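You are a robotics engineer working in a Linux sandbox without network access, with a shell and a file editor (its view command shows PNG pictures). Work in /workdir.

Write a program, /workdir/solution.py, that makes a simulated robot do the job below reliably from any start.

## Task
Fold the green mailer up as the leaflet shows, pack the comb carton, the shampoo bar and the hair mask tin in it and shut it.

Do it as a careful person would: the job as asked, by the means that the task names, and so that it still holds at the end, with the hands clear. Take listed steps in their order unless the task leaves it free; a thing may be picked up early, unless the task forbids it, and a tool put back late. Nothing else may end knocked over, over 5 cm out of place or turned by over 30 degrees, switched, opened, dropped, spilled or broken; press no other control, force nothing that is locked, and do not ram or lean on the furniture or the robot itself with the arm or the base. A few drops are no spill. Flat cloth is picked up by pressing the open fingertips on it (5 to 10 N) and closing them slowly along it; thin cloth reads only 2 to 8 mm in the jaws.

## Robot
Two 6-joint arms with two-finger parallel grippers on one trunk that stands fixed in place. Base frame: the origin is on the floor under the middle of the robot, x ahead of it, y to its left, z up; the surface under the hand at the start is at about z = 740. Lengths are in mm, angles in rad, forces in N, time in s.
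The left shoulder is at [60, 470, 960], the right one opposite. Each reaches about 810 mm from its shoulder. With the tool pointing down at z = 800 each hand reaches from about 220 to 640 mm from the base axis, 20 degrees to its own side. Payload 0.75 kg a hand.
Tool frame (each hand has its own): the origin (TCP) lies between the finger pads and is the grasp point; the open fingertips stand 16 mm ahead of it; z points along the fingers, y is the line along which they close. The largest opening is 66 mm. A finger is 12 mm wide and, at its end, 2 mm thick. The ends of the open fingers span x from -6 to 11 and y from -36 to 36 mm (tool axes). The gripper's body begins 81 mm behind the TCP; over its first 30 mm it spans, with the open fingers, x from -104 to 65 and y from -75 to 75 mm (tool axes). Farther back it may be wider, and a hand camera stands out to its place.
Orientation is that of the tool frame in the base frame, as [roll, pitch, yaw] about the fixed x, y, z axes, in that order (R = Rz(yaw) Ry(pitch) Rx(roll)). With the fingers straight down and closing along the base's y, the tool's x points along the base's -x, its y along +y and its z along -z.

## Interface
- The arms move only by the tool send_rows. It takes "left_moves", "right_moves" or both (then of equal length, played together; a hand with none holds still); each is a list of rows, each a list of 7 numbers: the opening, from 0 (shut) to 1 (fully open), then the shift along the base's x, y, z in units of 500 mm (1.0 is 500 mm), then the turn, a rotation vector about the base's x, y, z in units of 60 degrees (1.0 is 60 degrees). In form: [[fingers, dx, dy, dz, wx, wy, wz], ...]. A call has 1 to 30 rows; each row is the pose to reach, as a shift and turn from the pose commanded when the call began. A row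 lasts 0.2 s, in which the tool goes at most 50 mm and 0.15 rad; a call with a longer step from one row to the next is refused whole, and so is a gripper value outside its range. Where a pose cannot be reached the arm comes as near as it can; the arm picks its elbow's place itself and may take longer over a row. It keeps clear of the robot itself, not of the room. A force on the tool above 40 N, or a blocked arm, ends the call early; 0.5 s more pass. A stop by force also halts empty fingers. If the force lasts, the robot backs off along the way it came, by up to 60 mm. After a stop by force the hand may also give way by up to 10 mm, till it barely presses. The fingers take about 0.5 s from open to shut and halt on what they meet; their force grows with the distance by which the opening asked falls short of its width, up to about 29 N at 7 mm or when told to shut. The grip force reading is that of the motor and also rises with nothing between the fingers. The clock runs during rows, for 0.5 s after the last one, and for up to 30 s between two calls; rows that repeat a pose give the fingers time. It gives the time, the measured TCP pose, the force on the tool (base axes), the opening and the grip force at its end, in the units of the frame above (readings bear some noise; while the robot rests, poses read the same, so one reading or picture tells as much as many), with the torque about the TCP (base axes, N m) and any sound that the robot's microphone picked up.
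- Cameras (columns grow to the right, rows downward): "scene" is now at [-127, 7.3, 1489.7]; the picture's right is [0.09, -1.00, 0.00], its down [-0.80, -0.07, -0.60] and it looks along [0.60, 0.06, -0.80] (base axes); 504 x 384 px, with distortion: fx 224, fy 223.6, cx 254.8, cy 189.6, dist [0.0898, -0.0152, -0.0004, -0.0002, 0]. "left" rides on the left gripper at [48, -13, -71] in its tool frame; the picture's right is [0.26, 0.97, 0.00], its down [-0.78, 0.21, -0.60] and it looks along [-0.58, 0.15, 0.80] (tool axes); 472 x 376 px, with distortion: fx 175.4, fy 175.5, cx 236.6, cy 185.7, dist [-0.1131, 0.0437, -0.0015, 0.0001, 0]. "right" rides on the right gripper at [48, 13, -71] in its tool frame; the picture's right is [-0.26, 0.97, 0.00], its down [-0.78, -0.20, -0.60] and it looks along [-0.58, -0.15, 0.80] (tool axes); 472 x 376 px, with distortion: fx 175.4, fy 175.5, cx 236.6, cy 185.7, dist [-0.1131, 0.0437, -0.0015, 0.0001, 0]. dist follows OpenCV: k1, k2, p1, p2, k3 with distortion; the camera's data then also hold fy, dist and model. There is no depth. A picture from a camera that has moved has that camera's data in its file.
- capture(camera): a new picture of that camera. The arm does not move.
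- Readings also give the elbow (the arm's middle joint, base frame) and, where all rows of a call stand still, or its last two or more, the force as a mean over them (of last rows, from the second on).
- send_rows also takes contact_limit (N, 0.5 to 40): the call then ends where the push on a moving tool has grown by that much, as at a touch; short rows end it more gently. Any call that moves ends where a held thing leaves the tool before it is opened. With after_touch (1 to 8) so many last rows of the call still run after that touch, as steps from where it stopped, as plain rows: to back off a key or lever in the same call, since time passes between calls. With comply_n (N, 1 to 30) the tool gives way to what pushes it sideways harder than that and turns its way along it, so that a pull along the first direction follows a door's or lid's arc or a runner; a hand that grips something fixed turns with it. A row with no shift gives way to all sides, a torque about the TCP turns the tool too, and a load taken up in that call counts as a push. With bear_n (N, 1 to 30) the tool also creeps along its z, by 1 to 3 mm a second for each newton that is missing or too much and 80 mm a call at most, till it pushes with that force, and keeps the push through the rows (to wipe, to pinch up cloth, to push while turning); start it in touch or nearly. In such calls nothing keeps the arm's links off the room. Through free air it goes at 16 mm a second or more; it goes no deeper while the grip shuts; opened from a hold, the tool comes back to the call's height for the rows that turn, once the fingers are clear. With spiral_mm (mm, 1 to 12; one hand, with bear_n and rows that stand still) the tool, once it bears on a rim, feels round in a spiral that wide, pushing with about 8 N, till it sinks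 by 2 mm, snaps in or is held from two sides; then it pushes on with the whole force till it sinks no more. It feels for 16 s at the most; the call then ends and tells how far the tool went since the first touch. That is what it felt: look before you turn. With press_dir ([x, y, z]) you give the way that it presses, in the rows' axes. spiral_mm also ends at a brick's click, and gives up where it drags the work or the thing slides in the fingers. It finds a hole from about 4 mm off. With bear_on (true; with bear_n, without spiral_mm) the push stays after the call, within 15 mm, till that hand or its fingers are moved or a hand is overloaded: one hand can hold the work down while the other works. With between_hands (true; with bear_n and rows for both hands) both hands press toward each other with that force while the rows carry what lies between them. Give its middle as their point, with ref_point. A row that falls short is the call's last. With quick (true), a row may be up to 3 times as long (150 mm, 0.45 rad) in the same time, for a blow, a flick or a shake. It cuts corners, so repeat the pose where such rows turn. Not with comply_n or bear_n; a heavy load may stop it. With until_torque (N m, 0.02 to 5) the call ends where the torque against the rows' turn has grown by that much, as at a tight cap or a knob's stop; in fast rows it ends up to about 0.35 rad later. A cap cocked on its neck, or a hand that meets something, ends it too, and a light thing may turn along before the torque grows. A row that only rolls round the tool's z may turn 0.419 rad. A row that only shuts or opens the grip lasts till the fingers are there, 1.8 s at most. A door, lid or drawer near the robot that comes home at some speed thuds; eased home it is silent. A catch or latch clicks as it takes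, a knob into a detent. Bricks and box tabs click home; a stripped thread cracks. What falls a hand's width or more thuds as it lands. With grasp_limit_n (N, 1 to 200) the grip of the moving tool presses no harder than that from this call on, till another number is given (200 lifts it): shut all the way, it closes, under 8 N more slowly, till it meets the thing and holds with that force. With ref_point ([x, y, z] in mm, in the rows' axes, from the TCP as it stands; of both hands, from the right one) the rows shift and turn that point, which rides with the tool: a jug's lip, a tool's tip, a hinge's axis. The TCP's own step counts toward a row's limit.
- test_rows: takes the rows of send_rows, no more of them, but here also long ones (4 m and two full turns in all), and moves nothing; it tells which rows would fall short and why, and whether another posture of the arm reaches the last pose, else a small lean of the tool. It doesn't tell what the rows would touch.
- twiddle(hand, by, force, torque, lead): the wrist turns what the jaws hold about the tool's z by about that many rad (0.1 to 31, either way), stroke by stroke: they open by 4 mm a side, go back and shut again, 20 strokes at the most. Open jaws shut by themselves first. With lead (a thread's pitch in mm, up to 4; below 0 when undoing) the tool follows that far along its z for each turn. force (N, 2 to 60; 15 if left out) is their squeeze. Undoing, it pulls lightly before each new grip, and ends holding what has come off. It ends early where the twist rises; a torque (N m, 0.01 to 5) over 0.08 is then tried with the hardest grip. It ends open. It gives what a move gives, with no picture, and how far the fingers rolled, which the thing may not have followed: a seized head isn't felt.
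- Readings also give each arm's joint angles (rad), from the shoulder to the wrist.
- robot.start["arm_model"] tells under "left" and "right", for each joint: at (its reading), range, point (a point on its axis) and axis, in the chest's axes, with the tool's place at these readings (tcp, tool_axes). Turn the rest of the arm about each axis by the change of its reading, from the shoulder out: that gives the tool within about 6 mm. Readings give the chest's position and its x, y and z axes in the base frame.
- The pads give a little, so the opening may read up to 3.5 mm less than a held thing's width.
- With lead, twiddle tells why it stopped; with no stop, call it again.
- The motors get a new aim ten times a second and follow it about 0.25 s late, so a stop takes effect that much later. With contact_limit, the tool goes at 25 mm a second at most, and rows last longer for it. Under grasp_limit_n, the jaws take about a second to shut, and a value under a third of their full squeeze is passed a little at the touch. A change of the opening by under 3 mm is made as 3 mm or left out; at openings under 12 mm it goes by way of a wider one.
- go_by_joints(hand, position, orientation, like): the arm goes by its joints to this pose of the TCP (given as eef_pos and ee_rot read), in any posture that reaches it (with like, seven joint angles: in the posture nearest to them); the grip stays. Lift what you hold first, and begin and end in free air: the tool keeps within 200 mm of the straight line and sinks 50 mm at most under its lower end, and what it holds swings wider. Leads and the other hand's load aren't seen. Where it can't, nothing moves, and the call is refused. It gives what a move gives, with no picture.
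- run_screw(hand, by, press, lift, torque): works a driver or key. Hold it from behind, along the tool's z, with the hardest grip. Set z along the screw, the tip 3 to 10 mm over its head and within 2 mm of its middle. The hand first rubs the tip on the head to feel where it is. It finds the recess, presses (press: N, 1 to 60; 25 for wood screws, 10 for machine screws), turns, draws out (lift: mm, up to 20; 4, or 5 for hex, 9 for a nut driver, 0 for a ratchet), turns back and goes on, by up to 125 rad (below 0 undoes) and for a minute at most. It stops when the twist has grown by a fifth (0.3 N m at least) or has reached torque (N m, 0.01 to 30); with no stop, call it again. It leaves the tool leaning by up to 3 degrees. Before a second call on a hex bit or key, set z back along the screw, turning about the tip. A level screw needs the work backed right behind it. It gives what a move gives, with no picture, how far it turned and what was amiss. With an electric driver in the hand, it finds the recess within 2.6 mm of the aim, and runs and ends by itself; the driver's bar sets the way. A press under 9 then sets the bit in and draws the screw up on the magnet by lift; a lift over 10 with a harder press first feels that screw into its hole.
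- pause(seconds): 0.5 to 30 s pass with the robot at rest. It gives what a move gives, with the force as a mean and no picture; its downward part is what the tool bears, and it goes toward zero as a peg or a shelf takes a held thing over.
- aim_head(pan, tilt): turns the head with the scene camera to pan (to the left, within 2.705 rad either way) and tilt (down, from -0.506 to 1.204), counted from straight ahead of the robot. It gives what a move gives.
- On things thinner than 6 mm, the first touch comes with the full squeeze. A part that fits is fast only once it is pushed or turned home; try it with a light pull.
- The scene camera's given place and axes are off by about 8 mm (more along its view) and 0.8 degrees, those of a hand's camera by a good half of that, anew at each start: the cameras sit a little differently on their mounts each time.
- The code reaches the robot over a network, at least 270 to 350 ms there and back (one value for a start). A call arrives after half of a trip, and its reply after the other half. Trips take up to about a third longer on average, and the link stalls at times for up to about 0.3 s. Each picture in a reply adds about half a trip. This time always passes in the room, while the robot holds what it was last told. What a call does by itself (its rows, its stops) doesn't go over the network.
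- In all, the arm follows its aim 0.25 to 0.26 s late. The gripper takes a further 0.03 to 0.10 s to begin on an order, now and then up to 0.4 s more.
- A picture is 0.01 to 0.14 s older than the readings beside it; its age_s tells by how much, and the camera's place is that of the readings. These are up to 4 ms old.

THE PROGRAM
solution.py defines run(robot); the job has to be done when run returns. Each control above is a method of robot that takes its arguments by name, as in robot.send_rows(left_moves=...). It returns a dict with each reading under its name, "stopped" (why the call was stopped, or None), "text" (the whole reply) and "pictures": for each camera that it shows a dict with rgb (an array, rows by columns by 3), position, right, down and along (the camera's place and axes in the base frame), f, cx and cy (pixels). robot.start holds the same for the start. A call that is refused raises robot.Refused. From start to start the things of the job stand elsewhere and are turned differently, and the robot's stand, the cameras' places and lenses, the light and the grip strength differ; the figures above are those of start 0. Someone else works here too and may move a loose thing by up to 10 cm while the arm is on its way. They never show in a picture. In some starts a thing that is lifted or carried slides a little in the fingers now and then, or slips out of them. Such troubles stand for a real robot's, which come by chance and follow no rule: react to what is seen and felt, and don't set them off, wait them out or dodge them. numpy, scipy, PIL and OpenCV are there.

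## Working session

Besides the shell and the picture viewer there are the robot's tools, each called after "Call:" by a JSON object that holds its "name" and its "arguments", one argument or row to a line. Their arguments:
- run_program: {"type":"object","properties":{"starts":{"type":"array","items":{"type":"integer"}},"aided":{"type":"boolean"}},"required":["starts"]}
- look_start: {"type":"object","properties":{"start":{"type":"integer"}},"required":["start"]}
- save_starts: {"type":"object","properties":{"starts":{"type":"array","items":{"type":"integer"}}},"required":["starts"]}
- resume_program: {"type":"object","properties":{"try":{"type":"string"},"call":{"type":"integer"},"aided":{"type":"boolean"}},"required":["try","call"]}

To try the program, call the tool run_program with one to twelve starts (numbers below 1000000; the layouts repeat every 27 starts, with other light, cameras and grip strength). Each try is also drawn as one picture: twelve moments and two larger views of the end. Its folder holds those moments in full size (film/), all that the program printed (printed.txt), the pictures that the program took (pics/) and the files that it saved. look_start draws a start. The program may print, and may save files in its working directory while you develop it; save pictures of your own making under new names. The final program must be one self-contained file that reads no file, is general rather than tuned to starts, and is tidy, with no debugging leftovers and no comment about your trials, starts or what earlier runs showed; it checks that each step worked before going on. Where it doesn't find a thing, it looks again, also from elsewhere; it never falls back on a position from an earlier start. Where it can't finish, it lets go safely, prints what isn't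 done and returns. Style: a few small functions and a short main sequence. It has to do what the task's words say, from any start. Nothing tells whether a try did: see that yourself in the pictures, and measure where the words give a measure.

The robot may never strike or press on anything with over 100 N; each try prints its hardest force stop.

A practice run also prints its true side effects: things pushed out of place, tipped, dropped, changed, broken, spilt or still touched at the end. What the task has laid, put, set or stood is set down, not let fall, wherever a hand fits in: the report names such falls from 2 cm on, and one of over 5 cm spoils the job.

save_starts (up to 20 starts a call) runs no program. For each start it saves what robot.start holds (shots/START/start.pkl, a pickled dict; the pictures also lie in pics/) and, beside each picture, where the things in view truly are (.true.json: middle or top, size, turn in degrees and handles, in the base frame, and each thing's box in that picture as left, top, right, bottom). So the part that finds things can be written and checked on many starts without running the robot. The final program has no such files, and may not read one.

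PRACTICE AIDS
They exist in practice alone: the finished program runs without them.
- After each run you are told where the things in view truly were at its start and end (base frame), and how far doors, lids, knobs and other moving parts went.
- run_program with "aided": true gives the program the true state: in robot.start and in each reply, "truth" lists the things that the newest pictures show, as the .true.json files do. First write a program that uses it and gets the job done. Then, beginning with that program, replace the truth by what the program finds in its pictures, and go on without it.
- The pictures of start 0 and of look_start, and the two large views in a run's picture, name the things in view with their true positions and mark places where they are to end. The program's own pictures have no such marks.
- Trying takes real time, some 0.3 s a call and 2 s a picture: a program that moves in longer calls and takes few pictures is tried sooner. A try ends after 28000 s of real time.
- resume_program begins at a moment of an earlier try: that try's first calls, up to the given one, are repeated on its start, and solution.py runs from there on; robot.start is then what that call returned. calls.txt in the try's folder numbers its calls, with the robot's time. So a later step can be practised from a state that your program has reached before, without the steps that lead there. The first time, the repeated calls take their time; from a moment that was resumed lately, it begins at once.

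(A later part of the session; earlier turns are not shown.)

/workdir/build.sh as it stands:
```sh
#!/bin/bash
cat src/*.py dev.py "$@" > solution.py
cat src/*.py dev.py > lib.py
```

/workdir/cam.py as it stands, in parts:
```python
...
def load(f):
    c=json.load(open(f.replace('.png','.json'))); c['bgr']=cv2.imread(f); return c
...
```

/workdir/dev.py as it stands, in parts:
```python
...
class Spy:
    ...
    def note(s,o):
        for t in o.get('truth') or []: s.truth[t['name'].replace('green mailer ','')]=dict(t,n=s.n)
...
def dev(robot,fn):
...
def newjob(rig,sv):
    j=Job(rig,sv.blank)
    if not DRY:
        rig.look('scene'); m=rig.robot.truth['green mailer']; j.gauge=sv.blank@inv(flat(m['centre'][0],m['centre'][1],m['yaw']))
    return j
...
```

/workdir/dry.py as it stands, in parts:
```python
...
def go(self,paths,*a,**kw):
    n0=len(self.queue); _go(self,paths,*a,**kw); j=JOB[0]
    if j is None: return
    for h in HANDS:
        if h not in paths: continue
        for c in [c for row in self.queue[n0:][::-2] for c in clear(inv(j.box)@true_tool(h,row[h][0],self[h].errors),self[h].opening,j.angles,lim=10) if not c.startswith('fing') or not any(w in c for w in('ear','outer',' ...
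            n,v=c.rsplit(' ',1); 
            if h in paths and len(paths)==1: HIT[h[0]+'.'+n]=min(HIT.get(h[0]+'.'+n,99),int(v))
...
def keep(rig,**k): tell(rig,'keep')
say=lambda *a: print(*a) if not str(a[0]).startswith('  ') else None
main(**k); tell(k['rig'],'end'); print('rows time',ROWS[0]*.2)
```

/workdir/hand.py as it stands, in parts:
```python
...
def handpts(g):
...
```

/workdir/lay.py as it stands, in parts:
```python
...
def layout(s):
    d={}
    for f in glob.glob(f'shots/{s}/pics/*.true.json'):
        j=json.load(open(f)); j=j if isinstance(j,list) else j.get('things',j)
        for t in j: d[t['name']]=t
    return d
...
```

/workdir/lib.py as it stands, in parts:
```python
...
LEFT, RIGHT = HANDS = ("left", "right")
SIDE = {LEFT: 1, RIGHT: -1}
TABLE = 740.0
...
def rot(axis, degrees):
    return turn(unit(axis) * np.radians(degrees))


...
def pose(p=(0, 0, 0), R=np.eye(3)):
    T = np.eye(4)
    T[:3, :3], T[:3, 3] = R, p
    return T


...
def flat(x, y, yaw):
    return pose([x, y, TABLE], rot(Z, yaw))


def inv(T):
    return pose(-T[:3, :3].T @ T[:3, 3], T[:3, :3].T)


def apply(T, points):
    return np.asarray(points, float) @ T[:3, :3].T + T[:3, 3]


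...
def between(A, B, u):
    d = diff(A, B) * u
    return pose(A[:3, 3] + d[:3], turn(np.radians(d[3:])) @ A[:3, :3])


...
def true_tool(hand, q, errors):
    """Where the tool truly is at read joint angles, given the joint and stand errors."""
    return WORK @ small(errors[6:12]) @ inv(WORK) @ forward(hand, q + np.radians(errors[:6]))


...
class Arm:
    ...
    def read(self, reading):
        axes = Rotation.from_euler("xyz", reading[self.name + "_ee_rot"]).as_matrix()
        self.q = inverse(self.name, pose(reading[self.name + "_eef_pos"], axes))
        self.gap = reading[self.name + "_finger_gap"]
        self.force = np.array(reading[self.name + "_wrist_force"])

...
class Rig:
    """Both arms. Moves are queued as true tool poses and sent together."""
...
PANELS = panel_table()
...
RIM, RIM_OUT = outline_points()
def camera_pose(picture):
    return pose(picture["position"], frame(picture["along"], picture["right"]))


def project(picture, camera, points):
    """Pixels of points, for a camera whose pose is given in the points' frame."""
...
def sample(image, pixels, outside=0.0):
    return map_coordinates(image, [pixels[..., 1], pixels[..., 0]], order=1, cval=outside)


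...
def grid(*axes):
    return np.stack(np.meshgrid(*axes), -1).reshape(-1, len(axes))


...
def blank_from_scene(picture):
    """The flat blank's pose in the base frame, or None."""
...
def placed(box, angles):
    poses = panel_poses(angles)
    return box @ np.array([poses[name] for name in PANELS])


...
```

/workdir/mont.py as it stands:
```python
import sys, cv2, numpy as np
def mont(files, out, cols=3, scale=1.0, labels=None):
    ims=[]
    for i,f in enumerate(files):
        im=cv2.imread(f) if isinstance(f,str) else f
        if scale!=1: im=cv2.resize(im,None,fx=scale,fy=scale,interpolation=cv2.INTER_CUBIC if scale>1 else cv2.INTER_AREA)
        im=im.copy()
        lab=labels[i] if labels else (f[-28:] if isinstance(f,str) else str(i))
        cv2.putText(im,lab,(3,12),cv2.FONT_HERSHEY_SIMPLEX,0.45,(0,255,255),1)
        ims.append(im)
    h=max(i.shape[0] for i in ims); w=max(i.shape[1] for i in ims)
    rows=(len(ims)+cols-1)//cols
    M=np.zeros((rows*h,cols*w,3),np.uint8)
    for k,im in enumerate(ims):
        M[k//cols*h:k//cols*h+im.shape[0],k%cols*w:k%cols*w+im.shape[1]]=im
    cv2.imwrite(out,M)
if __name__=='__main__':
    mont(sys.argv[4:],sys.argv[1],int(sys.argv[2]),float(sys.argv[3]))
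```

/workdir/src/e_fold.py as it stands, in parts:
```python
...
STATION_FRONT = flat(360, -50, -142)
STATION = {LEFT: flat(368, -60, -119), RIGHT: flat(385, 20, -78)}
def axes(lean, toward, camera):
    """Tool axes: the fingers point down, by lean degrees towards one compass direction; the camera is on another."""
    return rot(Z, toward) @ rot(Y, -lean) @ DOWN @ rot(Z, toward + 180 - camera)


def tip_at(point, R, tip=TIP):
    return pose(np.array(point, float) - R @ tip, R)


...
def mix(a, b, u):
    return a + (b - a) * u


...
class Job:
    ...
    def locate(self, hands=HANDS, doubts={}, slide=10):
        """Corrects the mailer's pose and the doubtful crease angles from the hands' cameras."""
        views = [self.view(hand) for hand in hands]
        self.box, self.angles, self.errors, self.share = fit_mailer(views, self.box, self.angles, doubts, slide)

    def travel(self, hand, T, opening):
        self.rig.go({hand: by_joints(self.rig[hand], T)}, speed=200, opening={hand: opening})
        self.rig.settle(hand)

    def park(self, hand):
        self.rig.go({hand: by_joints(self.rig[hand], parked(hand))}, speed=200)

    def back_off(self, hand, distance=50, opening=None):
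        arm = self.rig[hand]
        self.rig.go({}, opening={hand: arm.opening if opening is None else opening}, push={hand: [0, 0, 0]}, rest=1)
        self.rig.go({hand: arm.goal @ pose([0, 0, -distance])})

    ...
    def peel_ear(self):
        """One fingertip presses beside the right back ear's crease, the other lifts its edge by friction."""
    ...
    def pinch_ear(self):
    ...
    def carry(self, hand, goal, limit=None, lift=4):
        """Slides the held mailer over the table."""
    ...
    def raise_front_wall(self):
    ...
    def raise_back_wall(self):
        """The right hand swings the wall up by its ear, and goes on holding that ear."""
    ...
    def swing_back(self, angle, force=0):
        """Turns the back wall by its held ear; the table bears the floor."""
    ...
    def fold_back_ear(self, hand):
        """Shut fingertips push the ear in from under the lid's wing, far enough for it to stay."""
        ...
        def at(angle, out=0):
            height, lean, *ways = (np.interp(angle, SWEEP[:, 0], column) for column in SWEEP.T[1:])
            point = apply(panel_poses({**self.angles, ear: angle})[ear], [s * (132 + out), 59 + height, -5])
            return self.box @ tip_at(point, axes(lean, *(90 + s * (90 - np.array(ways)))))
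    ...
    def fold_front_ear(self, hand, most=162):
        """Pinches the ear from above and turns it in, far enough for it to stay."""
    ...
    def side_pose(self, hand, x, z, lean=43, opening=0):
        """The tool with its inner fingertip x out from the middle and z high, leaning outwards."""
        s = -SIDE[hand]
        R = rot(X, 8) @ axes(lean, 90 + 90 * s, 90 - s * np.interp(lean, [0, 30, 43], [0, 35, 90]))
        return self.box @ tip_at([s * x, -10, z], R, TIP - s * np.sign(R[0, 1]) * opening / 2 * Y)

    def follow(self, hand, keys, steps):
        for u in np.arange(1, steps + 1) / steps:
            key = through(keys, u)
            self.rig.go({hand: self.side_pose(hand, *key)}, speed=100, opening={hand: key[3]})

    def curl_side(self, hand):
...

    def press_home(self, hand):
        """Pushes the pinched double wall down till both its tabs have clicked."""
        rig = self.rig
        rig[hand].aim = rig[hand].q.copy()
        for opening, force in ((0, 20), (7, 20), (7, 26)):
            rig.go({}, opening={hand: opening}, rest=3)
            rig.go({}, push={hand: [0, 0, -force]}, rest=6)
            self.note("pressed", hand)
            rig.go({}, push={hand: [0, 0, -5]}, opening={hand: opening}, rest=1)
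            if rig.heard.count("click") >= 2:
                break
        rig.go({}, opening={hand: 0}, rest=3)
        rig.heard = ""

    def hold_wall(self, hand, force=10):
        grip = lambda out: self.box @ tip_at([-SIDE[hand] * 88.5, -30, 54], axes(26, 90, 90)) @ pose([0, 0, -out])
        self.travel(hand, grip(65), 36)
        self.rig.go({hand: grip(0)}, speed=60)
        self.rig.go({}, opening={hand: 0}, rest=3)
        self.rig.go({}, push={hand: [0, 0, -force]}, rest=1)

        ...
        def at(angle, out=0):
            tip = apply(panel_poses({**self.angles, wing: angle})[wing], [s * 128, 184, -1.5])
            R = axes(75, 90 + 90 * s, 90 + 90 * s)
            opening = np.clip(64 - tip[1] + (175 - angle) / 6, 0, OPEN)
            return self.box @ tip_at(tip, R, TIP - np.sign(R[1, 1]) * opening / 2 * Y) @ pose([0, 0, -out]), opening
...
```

```bash
cd /workdir && python3 - <<'E'
s=open('src/e_fold.py').read()
a=s.index('    def press_home'); b=s.index('    def hold_wall')
s=s[:a]+'''    def lock_side(self, hand):
        """The jaws squeeze the inner wall against the outer one, and push it down till both tabs have clicked."""
        rig = self.rig
        rig.heard = ""
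        self.follow(hand, [(38, 80, 22, 64), (35, 60, 14, 63), (37, 38, 6, 60), (44, 22, 2, 53), (56, 11, 0, 40),
                           (66, 8, 0, 30), (73, 8, 0, 23)], 18)
        self.note("squeezed", hand)
        rig.go({hand: self.side_pose(hand, 85, 12, 0, 10)}, speed=50, opening={hand: 0}, rest=4)
        self.note("shut", hand)
        rig[hand].aim = rig[hand].q.copy()
        for opening, force in ((0, 20), (7, 20), (7, 26)):
            rig.go({}, opening={hand: opening}, rest=3)
            rig.go({}, push={hand: [0, 0, -force]}, rest=6)
            self.note("pressed", hand)
            rig.go({}, push={hand: [0, 0, -5]}, opening={hand: opening}, rest=1)
            if rig.heard.count("click") >= 2:
                break
        rig.go({}, opening={hand: 0}, rest=3)
        self.angles.update({hand + " top": 81, hand + " inner": 99, hand + " front ear": 90, hand + " back ear": 90})

'''+s[b:]
s+='''
    def watch(self, hand):
        """Puts a free hand where its camera sees the mailer's side."""
        s = -SIDE[hand]
        self.travel(hand, self.box @ tip_at([s * 190, -20, 130], axes(20, 90 + s * 50, 90 - s * 40)), 0)

    def raise_walls(self):
        self.peel_ear()
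        self.pinch_ear()
        self.carry(RIGHT, STATION_FRONT, 640)
        self.locate()
        self.raise_front_wall()
        self.keep()
        self.raise_back_wall()
        self.swing_back(46)
        self.keep()

    def left_side(self):
        self.angles.update({"left front ear": -20, "right front ear": -20})
        self.carry(RIGHT, STATION[LEFT], lift=6)
        self.watch(LEFT)
        self.swing_back(92, 22)
        self.locate()
        self.fold_back_ear(LEFT)
        self.swing_back(50, 2)
        self.fold_front_ear(LEFT)
        self.swing_back(83, 7)
        self.locate(HANDS, {"back": 4})
        self.keep()
        self.curl_side(LEFT)
        self.lock_side(LEFT)
        self.keep()

    def right_side(self):
        rig = self.rig
        self.back_off(RIGHT, 70, 16)
        self.angles["right back ear"] = 65
        self.locate(HANDS, {"back": 4, "right back ear": 10})
        rig.go({}, push={LEFT: [0, 0, 0]}, rest=1)
        self.carry(LEFT, STATION[LEFT], lift=2)
        rig.go({}, push={LEFT: [0, 0, -10]}, rest=1)
        self.locate()
        self.fold_back_ear(RIGHT)
        self.fold_front_ear(RIGHT)
        self.keep()
        rig.go({}, push={LEFT: [0, 0, 0]}, rest=1)
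        self.park(RIGHT)
        self.carry(LEFT, STATION[RIGHT])
        rig.go({}, push={LEFT: [0, 0, -6]}, rest=1)
        self.watch(RIGHT)
        self.locate(HANDS, {"back": 3})
        self.curl_side(RIGHT)
        self.lock_side(RIGHT)
        self.back_off(RIGHT, 80, 20)
        self.angles.update({"front": 89, "back": 89})
        self.keep()
'''
open('src/e_fold.py','w').write(s)
E
echo 'Job.keep=lambda s:keep(s.rig,j=s)' >> dev.py
cat > e37.py <<'E'
def main(rig,sv):
    j=newjob(rig,sv); j.raise_walls(); j.left_side(); j.right_side()
def run(robot): dev(robot,main)
E
cat > sweep.py <<'E'
import sys; sys.argv=['','e37.py','011','32']
s=open('dry.py').read(); exec(s[:s.index('main(**k)')])
G=np.full((140,180),99.); B=np.zeros((140,180),bool)
cell=lambda p:(np.clip(((750-p[:,0])/5).astype(int),0,139),np.clip(((380-p[:,1])/5).astype(int),0,179))
_dr=Rig.run; ON=[False]
def rr(self,**o):
    for row in self.queue:
        for h in HANDS:
            p=apply(true_tool(h,row[h][0],self[h].errors),np.vstack(list(handpts(row[h][1]).values())))
            if ON[0]: np.minimum.at(G,cell(p),p[:,2]-740)
    _dr(self)
Rig.run=rr
_c=Job.carry
def cc(self,hand,goal,*a,**kw):
    st=self.box; _c(self,hand,goal,*a,**kw)
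    if ON[0]:
        for u in np.linspace(0,1,30):
            for n,T in zip(PANELS,placed(between(st,goal,u),self.angles)):
                o=np.c_[PANELS[n][3],np.zeros(len(PANELS[n][3]))]; p=apply(T,np.vstack([mix(o,np.roll(o,1,0),t) for t in np.linspace(0,1,40)])); B[cell(p[p[:,2]<765])]=1
    else: B[cell(apply(goal,RIM))]=1
    self.rig.run(); ON[0]=True
Job.carry=cc; Rig.go=_go; tell=lambda rig,*a,**k:rig.run()
main(**k)
G=cv2.erode(G,np.ones((2,2)))
im=np.full((140,180,3),255,np.uint8); im[G<55]=(200,255,255); im[G<40]=(0,200,255); im[G<28]=(0,0,255); im[B]=(0,150,0)
im=cv2.resize(im,None,fx=6,fy=6,interpolation=0)
for x in range(200,751,100): cv2.line(im,(0,int((750-x)*1.2)),(1080,int((750-x)*1.2)),(150,150,150)); cv2.putText(im,str(x),(2,int((750-x)*1.2)),0,.5,(0,0,0))
for y in range(-500,381,100): cv2.line(im,(int((380-y)*1.2),0),(int((380-y)*1.2),840),(150,150,150)); cv2.putText(im,str(y),(int((380-y)*1.2),14),0,.5,(0,0,0))
cv2.imwrite('v/a.png',im[:760])
E
python3 sweep.py
```

```text
(no output)
```

View /workdir/v/a.png

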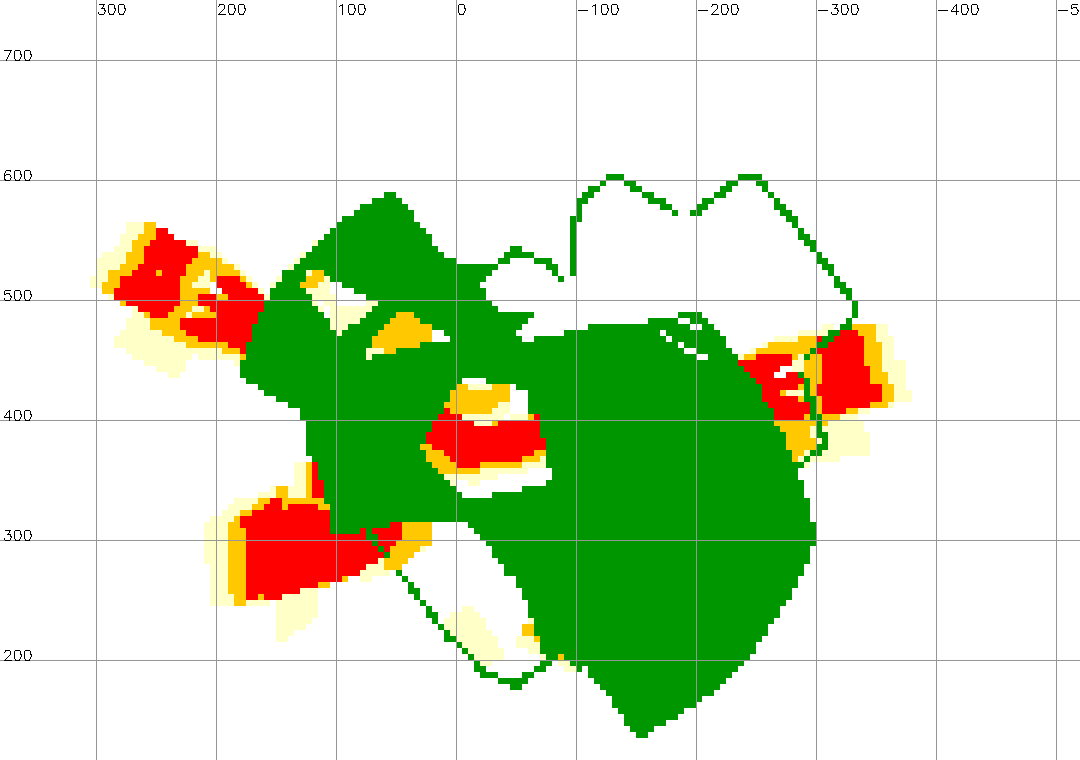

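```bash
cd /workdir && cat > t.py <<'E'
from lib import *
from lay import layout
np.set_printoptions(precision=2)
S={}
for s in range(27):
    st=pickle.load(open(f'shots/{s}/start.pkl','rb')); d=layout(s)
    for cam in ('scene','left'):
        p=st['pictures'][cam]; C=camera_pose(p)
        L=np.log(cv2.GaussianBlur(p['rgb'].astype(np.float32),(0,0),.7)+8); F=np.stack([L[...,0]-L[...,1],L[...,1]-L[...,2],L[...,1]],-1)
        wood=(F[...,0]>.15)&(F[...,1]>.2)&(F[...,2]>np.log(60)); w=np.median(F[wood],0); S.setdefault((cam,'wood abs'),[]).append(w)
        if cam=='left': continue
        G=F-w
        at=lambda P:np.stack([sample(G[...,i],project(p,C,P),np.nan) for i in range(3)],-1)
        for n,(a,b) in {'comb carton':(30,6),'shampoo bar':(15,8),'hair mask tin':(10,10)}.items():
            t=d[n]; v=at(apply(flat(*t['centre'][:2],t['yaw']),grid(np.linspace(-a,a,7),np.linspace(-b,b,5),[17]))); S.setdefault((cam,n),[]).append(np.median(v,0))
        v=at(grid(np.linspace(220,560,30),np.linspace(-800,-600,30),[740])); S.setdefault((cam,'wood r'),[]).append(np.nanmedian(v,0))
        v=at(grid(np.linspace(220,300,10),np.linspace(400,420,5),[740])); S.setdefault((cam,'floor'),[]).append(np.nanmedian(v,0))
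        v=G[wood]; S.setdefault((cam,'wood 2'),[]).append(np.percentile(v,2,0)); S.setdefault((cam,'wood 90'),[]).append(np.percentile(v,90,0))
for k,v in S.items(): print(k,np.nanmin(v,0),np.nanmedian(v,0),np.nanmax(v,0))
E
python3 t.py; python3 mont.py v/a.png 3 1 shots/7/pics/*scene.png shots/19/pics/*scene.png shots/10/pics/*scene.png shots/7/pics/*left.png shots/19/pics/*left.png shots/14/pics/*left.png
```

```text
('scene', 'wood abs') [0.21 0.27 4.67] [0.25 0.36 4.83] [0.36 0.39 5.02]
('scene', 'comb carton') [-0.15 -0.2  -0.93] [0.01 0.77 0.15] [0.05 0.95 0.22]
('scene', 'shampoo bar') [ 0.3  -0.52 -0.62] [ 0.43 -0.46 -0.42] [ 0.64 -0.23 -0.16]
('scene', 'hair mask tin') [-0.24 -0.28  0.24] [-0.2  -0.26  0.47] [-0.16 -0.23  0.57]
('scene', 'wood r') [-0.01 -0.01 -0.01] [-0.    0.    0.05] [0.   0.01 0.08]
('scene', 'floor') [-0.18 -0.29 -0.26] [-0.17 -0.27 -0.16] [-0.17 -0.27 -0.04]
('scene', 'wood 2') [-0.14 -0.19 -0.62] [-0.06 -0.11 -0.46] [-0.03 -0.06 -0.32]
('scene', 'wood 90') [0.03 0.04 0.1 ] [0.03 0.04 0.11] [0.09 0.06 0.17]
('left', 'wood abs') [0.18 0.26 4.65] [0.24 0.3  4.83] [0.29 0.35 5.19]
```

View /workdir/v/a.png

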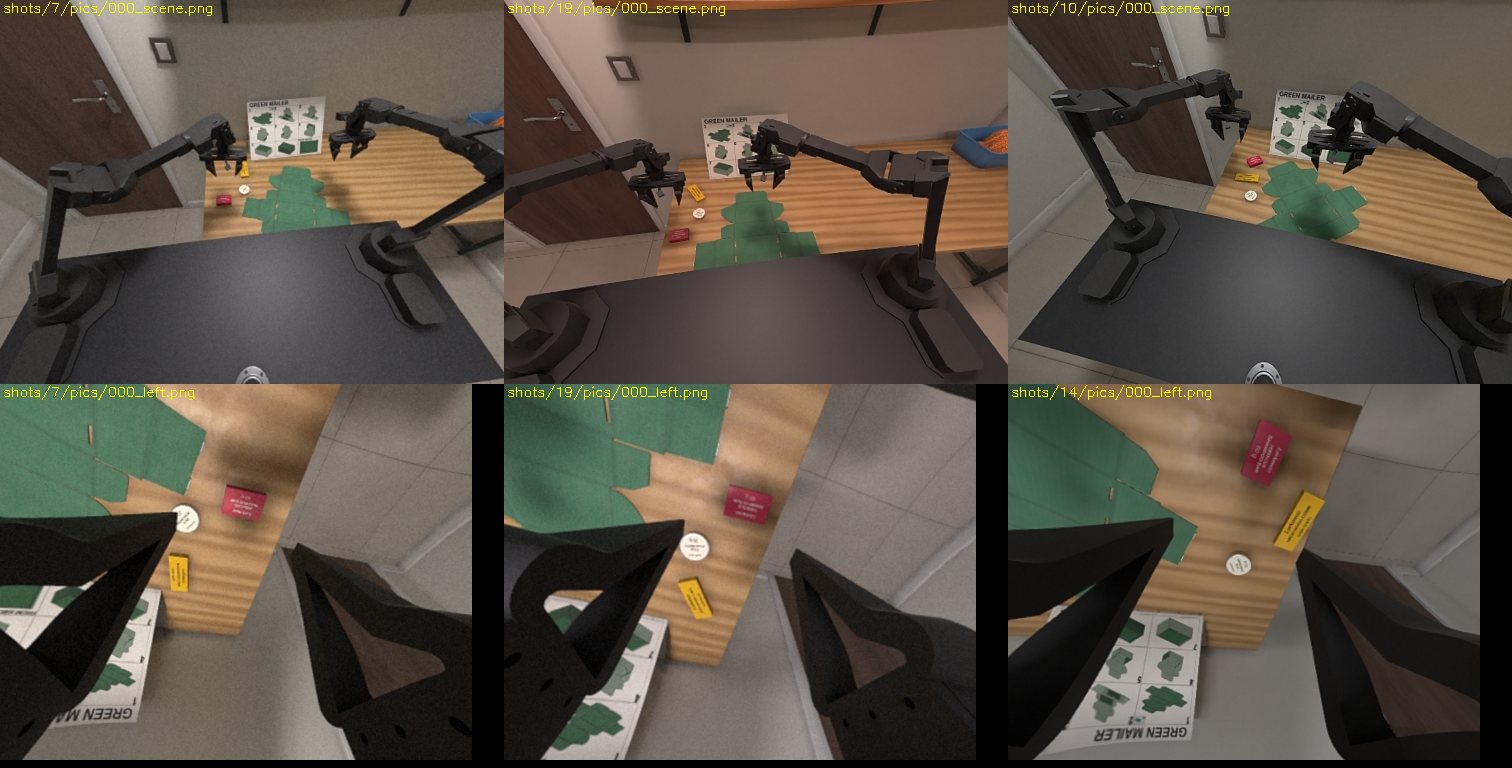

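```bash
cd /workdir && cat > src/c_wares.py <<'E'


# --------------------------------------------------------------- the goods
# A good's own frame: origin under its middle, x along its length.

COMB, SHAMPOO, TIN = "comb carton", "shampoo bar", "hair mask tin"
GOODS = {COMB: (110, 42, 16), SHAMPOO: (72, 48, 20), TIN: (56, 56, 18)}
# The least and most redness, yellowness and lightness, beside the table's wood.
COLOURS = {COMB: ([-0.2, 0.33, -1.5], [0.25, 9, 9]), SHAMPOO: ([0.17, -9, -2], [9, -0.17, 9]),
           TIN: ([-0.35, -0.5, -0.02], [-0.1, -0.13, 9]), "wood": ([-0.09, -0.14, -0.7], [0.15, 0.15, 0.4])}


def colour_mask(picture, name):
    r, g, b = np.log(cv2.GaussianBlur(picture["rgb"].astype(np.float32), (0, 0), 0.7) + 8).transpose(2, 0, 1)
    colour = np.stack([r - g, g - b, g], -1)
    wood = colour[(colour > [0.15, 0.2, 4.1]).all(-1) & (g - b < 0.65)]
    if len(wood):
        colour -= np.median(wood, axis=0)
    return np.float32(((colour > COLOURS[name][0]) & (colour < COLOURS[name][1])).all(-1))


def rim_of(name):
    """Points round a good's foot, and the outward normals there."""
    length, width, _ = GOODS[name]
    if name == TIN:
        normals = np.array([rot(Z, angle) @ X for angle in range(0, 360, 10)])
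        return normals * (width / 2 - 1), normals
    sides = [(s * n * a / 2 + t * np.cross(Z, n) * b / 2, s * n) for n, a, b in ((X, length, width), (Y, width, length))
             for s in (-1, 1) for t in np.linspace(-0.75, 0.75, 9)]
    return np.array(sides).transpose(1, 0, 2)


def find_good(name, picture, camera, middle=(430, -200), span=(300, 600), foot=TABLE):
    """The pose of a good that stands at the height foot, within span of middle; or None."""
    mask, (points, normals), height = colour_mask(picture, name), rim_of(name), GOODS[name][2]
    cells = grid(*(np.arange(m - s, m + s, 6.0) for m, s in zip(middle, span)), [foot + height])
    cells = cells[sample(cv2.blur(mask, (5, 5)), project(picture, camera, cells)) > 0.2]
    if not len(cells):
        return None
    mask = cv2.GaussianBlur(mask, (0, 0), 1)

    def scores(tried, inset):
        axes = Rotation.from_rotvec(np.radians(tried[:, 2:]) * Z).as_matrix().transpose(0, 2, 1)
        rim, out = points @ axes + np.c_[tried[:, :2], 0 * tried[:, 2] + foot][:, None], normals @ axes
        rim[..., 2] += height * ((np.sum(out * (camera[:3, 3] - rim), -1) < 0) | (name == TIN))
        inside, outside = (sample(mask, project(picture, camera, rim + d * out), d > 0) for d in (-inset, inset))
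        return np.mean(inside * (1 - outside), axis=1)

    turning = name != TIN
    tried = np.array([[x, y, yaw] for x, y, _ in cells for yaw in range(0, 1 + 170 * turning, 15)])
    best = tried[scores(tried, 7).argmax()]
    for step, inset in ((2, 4), (0.7, 2), (0.3, 1.5)):
        tried = best + step * grid(range(-3, 4), range(-3, 4), np.arange(-3 * turning, 3 * turning + 1) * 1.5)
        best = tried[scores(tried, inset).argmax()]
    return pose([*best[:2], foot], rot(Z, best[2])) if scores(best[None], 6)[0] > 0.6 else None
E
./build.sh; cat > t.py <<'E'
from lib import *
from lay import layout
import time
for s in range(27):
    st=pickle.load(open(f'shots/{s}/start.pkl','rb')); d=layout(s); out=''
    p=st['pictures']['scene']; m=d['green mailer']; C=flat(*m['centre'][:2],m['yaw'])@inv(flat(*blank_from_scene(p)))@camera_pose(p)
    t0=time.time()
    for n in GOODS:
        T=find_good(n,p,C); t=d[n]
        out+=' | none' if T is None else ' | %4d %4d %4d'%(*(T[:2,3]-t['centre'][:2]),0 if n==TIN else (np.degrees(np.arctan2(T[1,0],T[0,0]))-t['yaw']+90)%180-90)
    print(s,out,'%.1f'%(time.time()-t0))
E
python3 t.py
```

```text
0  |    5   10   -1 |    0   10    0 |   -1    9    0 0.1
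1  |    5   -4   -2 |    6   -3    2 |    2   -6    0 0.1
2  |    4    1    0 |    3    2    3 |    2    1    0 0.1
3  |    2    3    0 |   -2    2   -1 |   -2    2    0 0.1
4  | none |    3    6   -2 |    0    2    0 0.1
5  |    1    0    1 |    2    0    1 |    0    0    0 0.1
6  |   -2   -3    1 |   -1    0    0 |   -4    0    0 0.1
7  | none |    7    1    0 |    2    0    0 0.1
8  |   -2    4    0 |   -2    0    4 |   -5    0    0 0.1
9  |   -3   -4    0 |    0   -5    0 |   -4   -4    0 0.1
10  |    1   -1    2 |    1   -2    0 |    0   -1    0 0.1
11  | none |    4   -2    0 |   -1   -5    0 0.1
12  |   -3   -4    0 | none |   -1   -3    0 0.1
13  |    5    0   -4 |    6    4    0 |    6    3    0 0.1
14  |    0    7    1 |   -2    7   -1 |    0    7    0 0.1
15  |    7    0    0 |    7    4   -3 |    5    0    0 0.1
16  |    6   -5    1 |    4   -6    2 |    6   -4    0 0.1
17  | none |    5   -5   -1 |   -3   -7    0 0.1
18  |    3    2    0 |    4    3    0 |    2    3    0 0.1
19  |    4    1    1 |    6    0    3 |    4    0    0 0.1
20  | none |   -2    3    0 |   -3    2    0 0.1
21  | none |    0   -6   -3 |   -3   -4    0 0.1
22  | none |    1    2    0 |    0    1    0 0.1
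23  |    1    3    0 |    3    4    0 |   -2    3    0 0.1
24  | none |    5   -2    1 |    3   -2    0 0.1
25  |    0   -3    0 |    2   -2    0 |    0   -3    0 0.1
26  |   -2   -2   -1 |    3   -4    0 |   -1   -5    0 0.1
```

```bash
cd /workdir && ls && wc -l src/* && cat build.sh go.sh last.sh dev.py
```

```text
an4.py
an5.py
best.py
build.sh
cal.pkl
cal1.py
cal2.pkl
cal2.py
cam.py
chk.py
dev.py
dev0.py
dry.py
e1.py
e10.py
e11.py
e12.py
e13.py
e14.py
e15.py
e16.py
e17.py
e18.py
e19.py
e2.py
e20.py
e21.py
e22.py
e23.py
e24.py
e25.py
e26.py
e27.py
e28.py
e29.py
e3.py
e30.py
e31.py
e32.py
e33.py
e34.py
e35.py
e36.py
e37.py
e4.py
e5.py
e6.py
e7.py
e8.py
e9.py
go.sh
hand.py
jt.py
kin.py
last.sh
lay.py
lf.py
lg.py
lib.py
m1.py
m2.py
m3.py
mont.py
pics
pv.sh
res.py
runs
scan.py
shots
solution.py
src
start0
sweep.py
t.py
t2.py
tpl.pkl
tpl0.py
v
vis.py
xlib.py
xlib0.py
  134 src/a_geom.py
  187 src/b_arm.py
   39 src/c_model.py
  123 src/c_see.py
  102 src/c_track.py
   55 src/c_wares.py
  102 src/d_cal.py
  427 src/e_fold.py
 1169 total
#!/bin/bash
cat src/*.py dev.py "$@" > solution.py
cat src/*.py dev.py > lib.py
#!/bin/bash
# go.sh exp RUN CALL
python3 dry.py $1.py $2 $3 && ./build.sh $1.py && python3 res.py $2 $3
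#!/bin/bash
p=$(ls -d /workdir/runs/* | tail -1 | sed 's/_start.*//')
for d in ${p}_*; do echo "== $d"; cat $d/out.txt; grep '^   \[[0-9]*\] \[' $d/printed.txt | cut -c1-250 | head -${1:-12}; done


# ---- development helpers
np.set_printoptions(precision=1,suppress=True,linewidth=200)
import pickle, base64, zlib, traceback, sys
class Spy:
    """Counts calls, logs replies and truth."""
    def __init__(s,robot,n=0):
        s.r=robot; s.start=robot.start; s.Refused=robot.Refused; s.n=n; s.log=[]; s.truth={}; s.note(robot.start); s.t=robot.start.get('t',0)
    def note(s,o):
        for t in o.get('truth') or []: s.truth[t['name'].replace('green mailer ','')]=dict(t,n=s.n)
    def __getattr__(s,name):
        f=getattr(s.r,name)
        def call(**k):
            o=f(**k); s.n+=1; s.note(o); s.t=o.get('t',s.t)
            s.log.append((s.n,name,k,o))
            if name=='send_rows':
                extra=[l for l in o['text'].split('\n') if not l.startswith(('t:','left_','right_','chest','head','left joints allow','right joints allow'))]
                if extra: print('   [%d]'%s.n,extra)
            return o
        return call
SHORT={'front wall':'F','back wall':'B','left front ear':'lfe','right front ear':'rfe','left back ear':'lbe','right back ear':'rbe','left outer wall':'LO','left wall top':'LT','left inner wall':'LI','right outer wall':'RO','right wall top':'RT','right inner wall':'RI','lid':'lid','left lid wing':'lw','right lid wing':'rw','tuck flap':'tuck'}
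OUT=[]
def say(*a):
    OUT.append(' '.join(str(x) for x in a)); print(*a)
def tell(rig,label='',cams=(),B=None):
    rig.run(); r=rig.robot; n0=r.n
    for c in cams: rig.look(c)
    T=r.truth; m=T.get('green mailer')
    s='[%d %.0fs] %s '%(r.n,r.t,label)
    if m: s+='box%s %d t%d%s | '%([int(v) for v in m['centre']],m['yaw'],m['tilt'],'' if m['n']>=n0 else '?')
    s+=' '.join('%s%d'%(v,T[k]['now']) for k,v in SHORT.items() if k in T and T[k]['n']>=n0 and abs(T[k]['now'])>=1)
    for h in HANDS:
        a=rig[h]
        if a.tool[2,3]<950: s+=' | %s %s e%s F%s g%.0f'%(h[0],np.round(apply(inv(B) if B is not None else np.eye(4),apply(a.tool,TIPDEV))).astype(int),np.round((inv(B)[:3,:3] if B is not None else np.eye(3))@diff(a.goal,a.tool)[:3]).astype(int),np.round(a.force).astype(int),a.gap)
    say(s)
TIPDEV=np.array([2.5,0,16.])
STATES={}
def keep(rig,**k):
    rig.run(); r=rig.robot; rig.robot=None; rep=rig.reply; rig.reply=None
    STATES[r.n]=pickle.dumps(dict(rig=rig,**k)); rig.robot=r; rig.reply=rep; say('KEPT at call',r.n)
class _U(pickle.Unpickler):
    def find_class(s,m,n): return globals()[n] if n in ('Rig','Arm','Survey','Mailer','Job') else super().find_class(m,n)
def dev(robot,fn):
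    import io
    sys.modules.setdefault(__name__,type(sys)(__name__)).__dict__.update({k:v for k,v in globals().items() if isinstance(v,type)})
    st=globals().get('RESUME')
    spy=Spy(robot,st[0] if st else 0)
    try:
        if st:
            k=_U(io.BytesIO(zlib.decompress(base64.b64decode(st[1])))).load(); k['rig'].robot=spy; k['rig'].reply=robot.start; fn(**k)
        else: fn(Rig(spy))
    except Exception: say(traceback.format_exc()[-900:])
    pickle.dump(STATES,open('states.pkl','wb')); pickle.dump(spy.log,open('log.pkl','wb')); open('out.txt','w').write('\n'.join(OUT)+'\n')
    print('\n'*3000)

DRY=False
def _note(self,label,*cams):
    tell(self.rig,label,cams,self.box)
LONG={'front':'front wall','back':'back wall','tuck':'tuck flap','lid':'lid'}
for _s in ('left','right'): LONG.update({_s+' front ear':_s+' front ear',_s+' back ear':_s+' back ear',_s+' outer':_s+' outer wall',_s+' top':_s+' wall top',_s+' inner':_s+' inner wall',_s+' wing':_s+' lid wing'})
_real_locate=Job.locate
def _locate(self,cams=HANDS,doubts={},**k):
    if DRY: return True
    B0=self.box; n0=self.rig.robot.n; r=_real_locate(self,cams,doubts,**k); T=self.rig.robot.truth; m=T.get('green mailer')
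    s='   [%d] moved %s sd%s fit%.2f'%(self.rig.robot.n,local(B0,self.box)[[0,1,5]],np.array([self.errors[k] for k in('x','y','yaw')]),self.share)
    if m and m['n']>n0 and hasattr(self,'gauge'): s+=' err%s'%local(self.gauge@flat(m['centre'][0],m['centre'][1],m['yaw']),self.box)[[0,1,5]]
    for n in doubts: t=T.get(LONG[n]); s+=' %s %.0f~%.0f(%s)'%(SHORT[LONG[n]],self.angles[n],self.errors[n],'%.0f'%t['now'] if t and t['n']>n0 else '?')
    say(s); return r
def newjob(rig,sv):
    j=Job(rig,sv.blank)
    if not DRY:
        rig.look('scene'); m=rig.robot.truth['green mailer']; j.gauge=sv.blank@inv(flat(m['centre'][0],m['centre'][1],m['yaw']))
    return j
Job.note=_note; Job.locate=_locate
Job.keep=lambda s:keep(s.rig,j=s)
```

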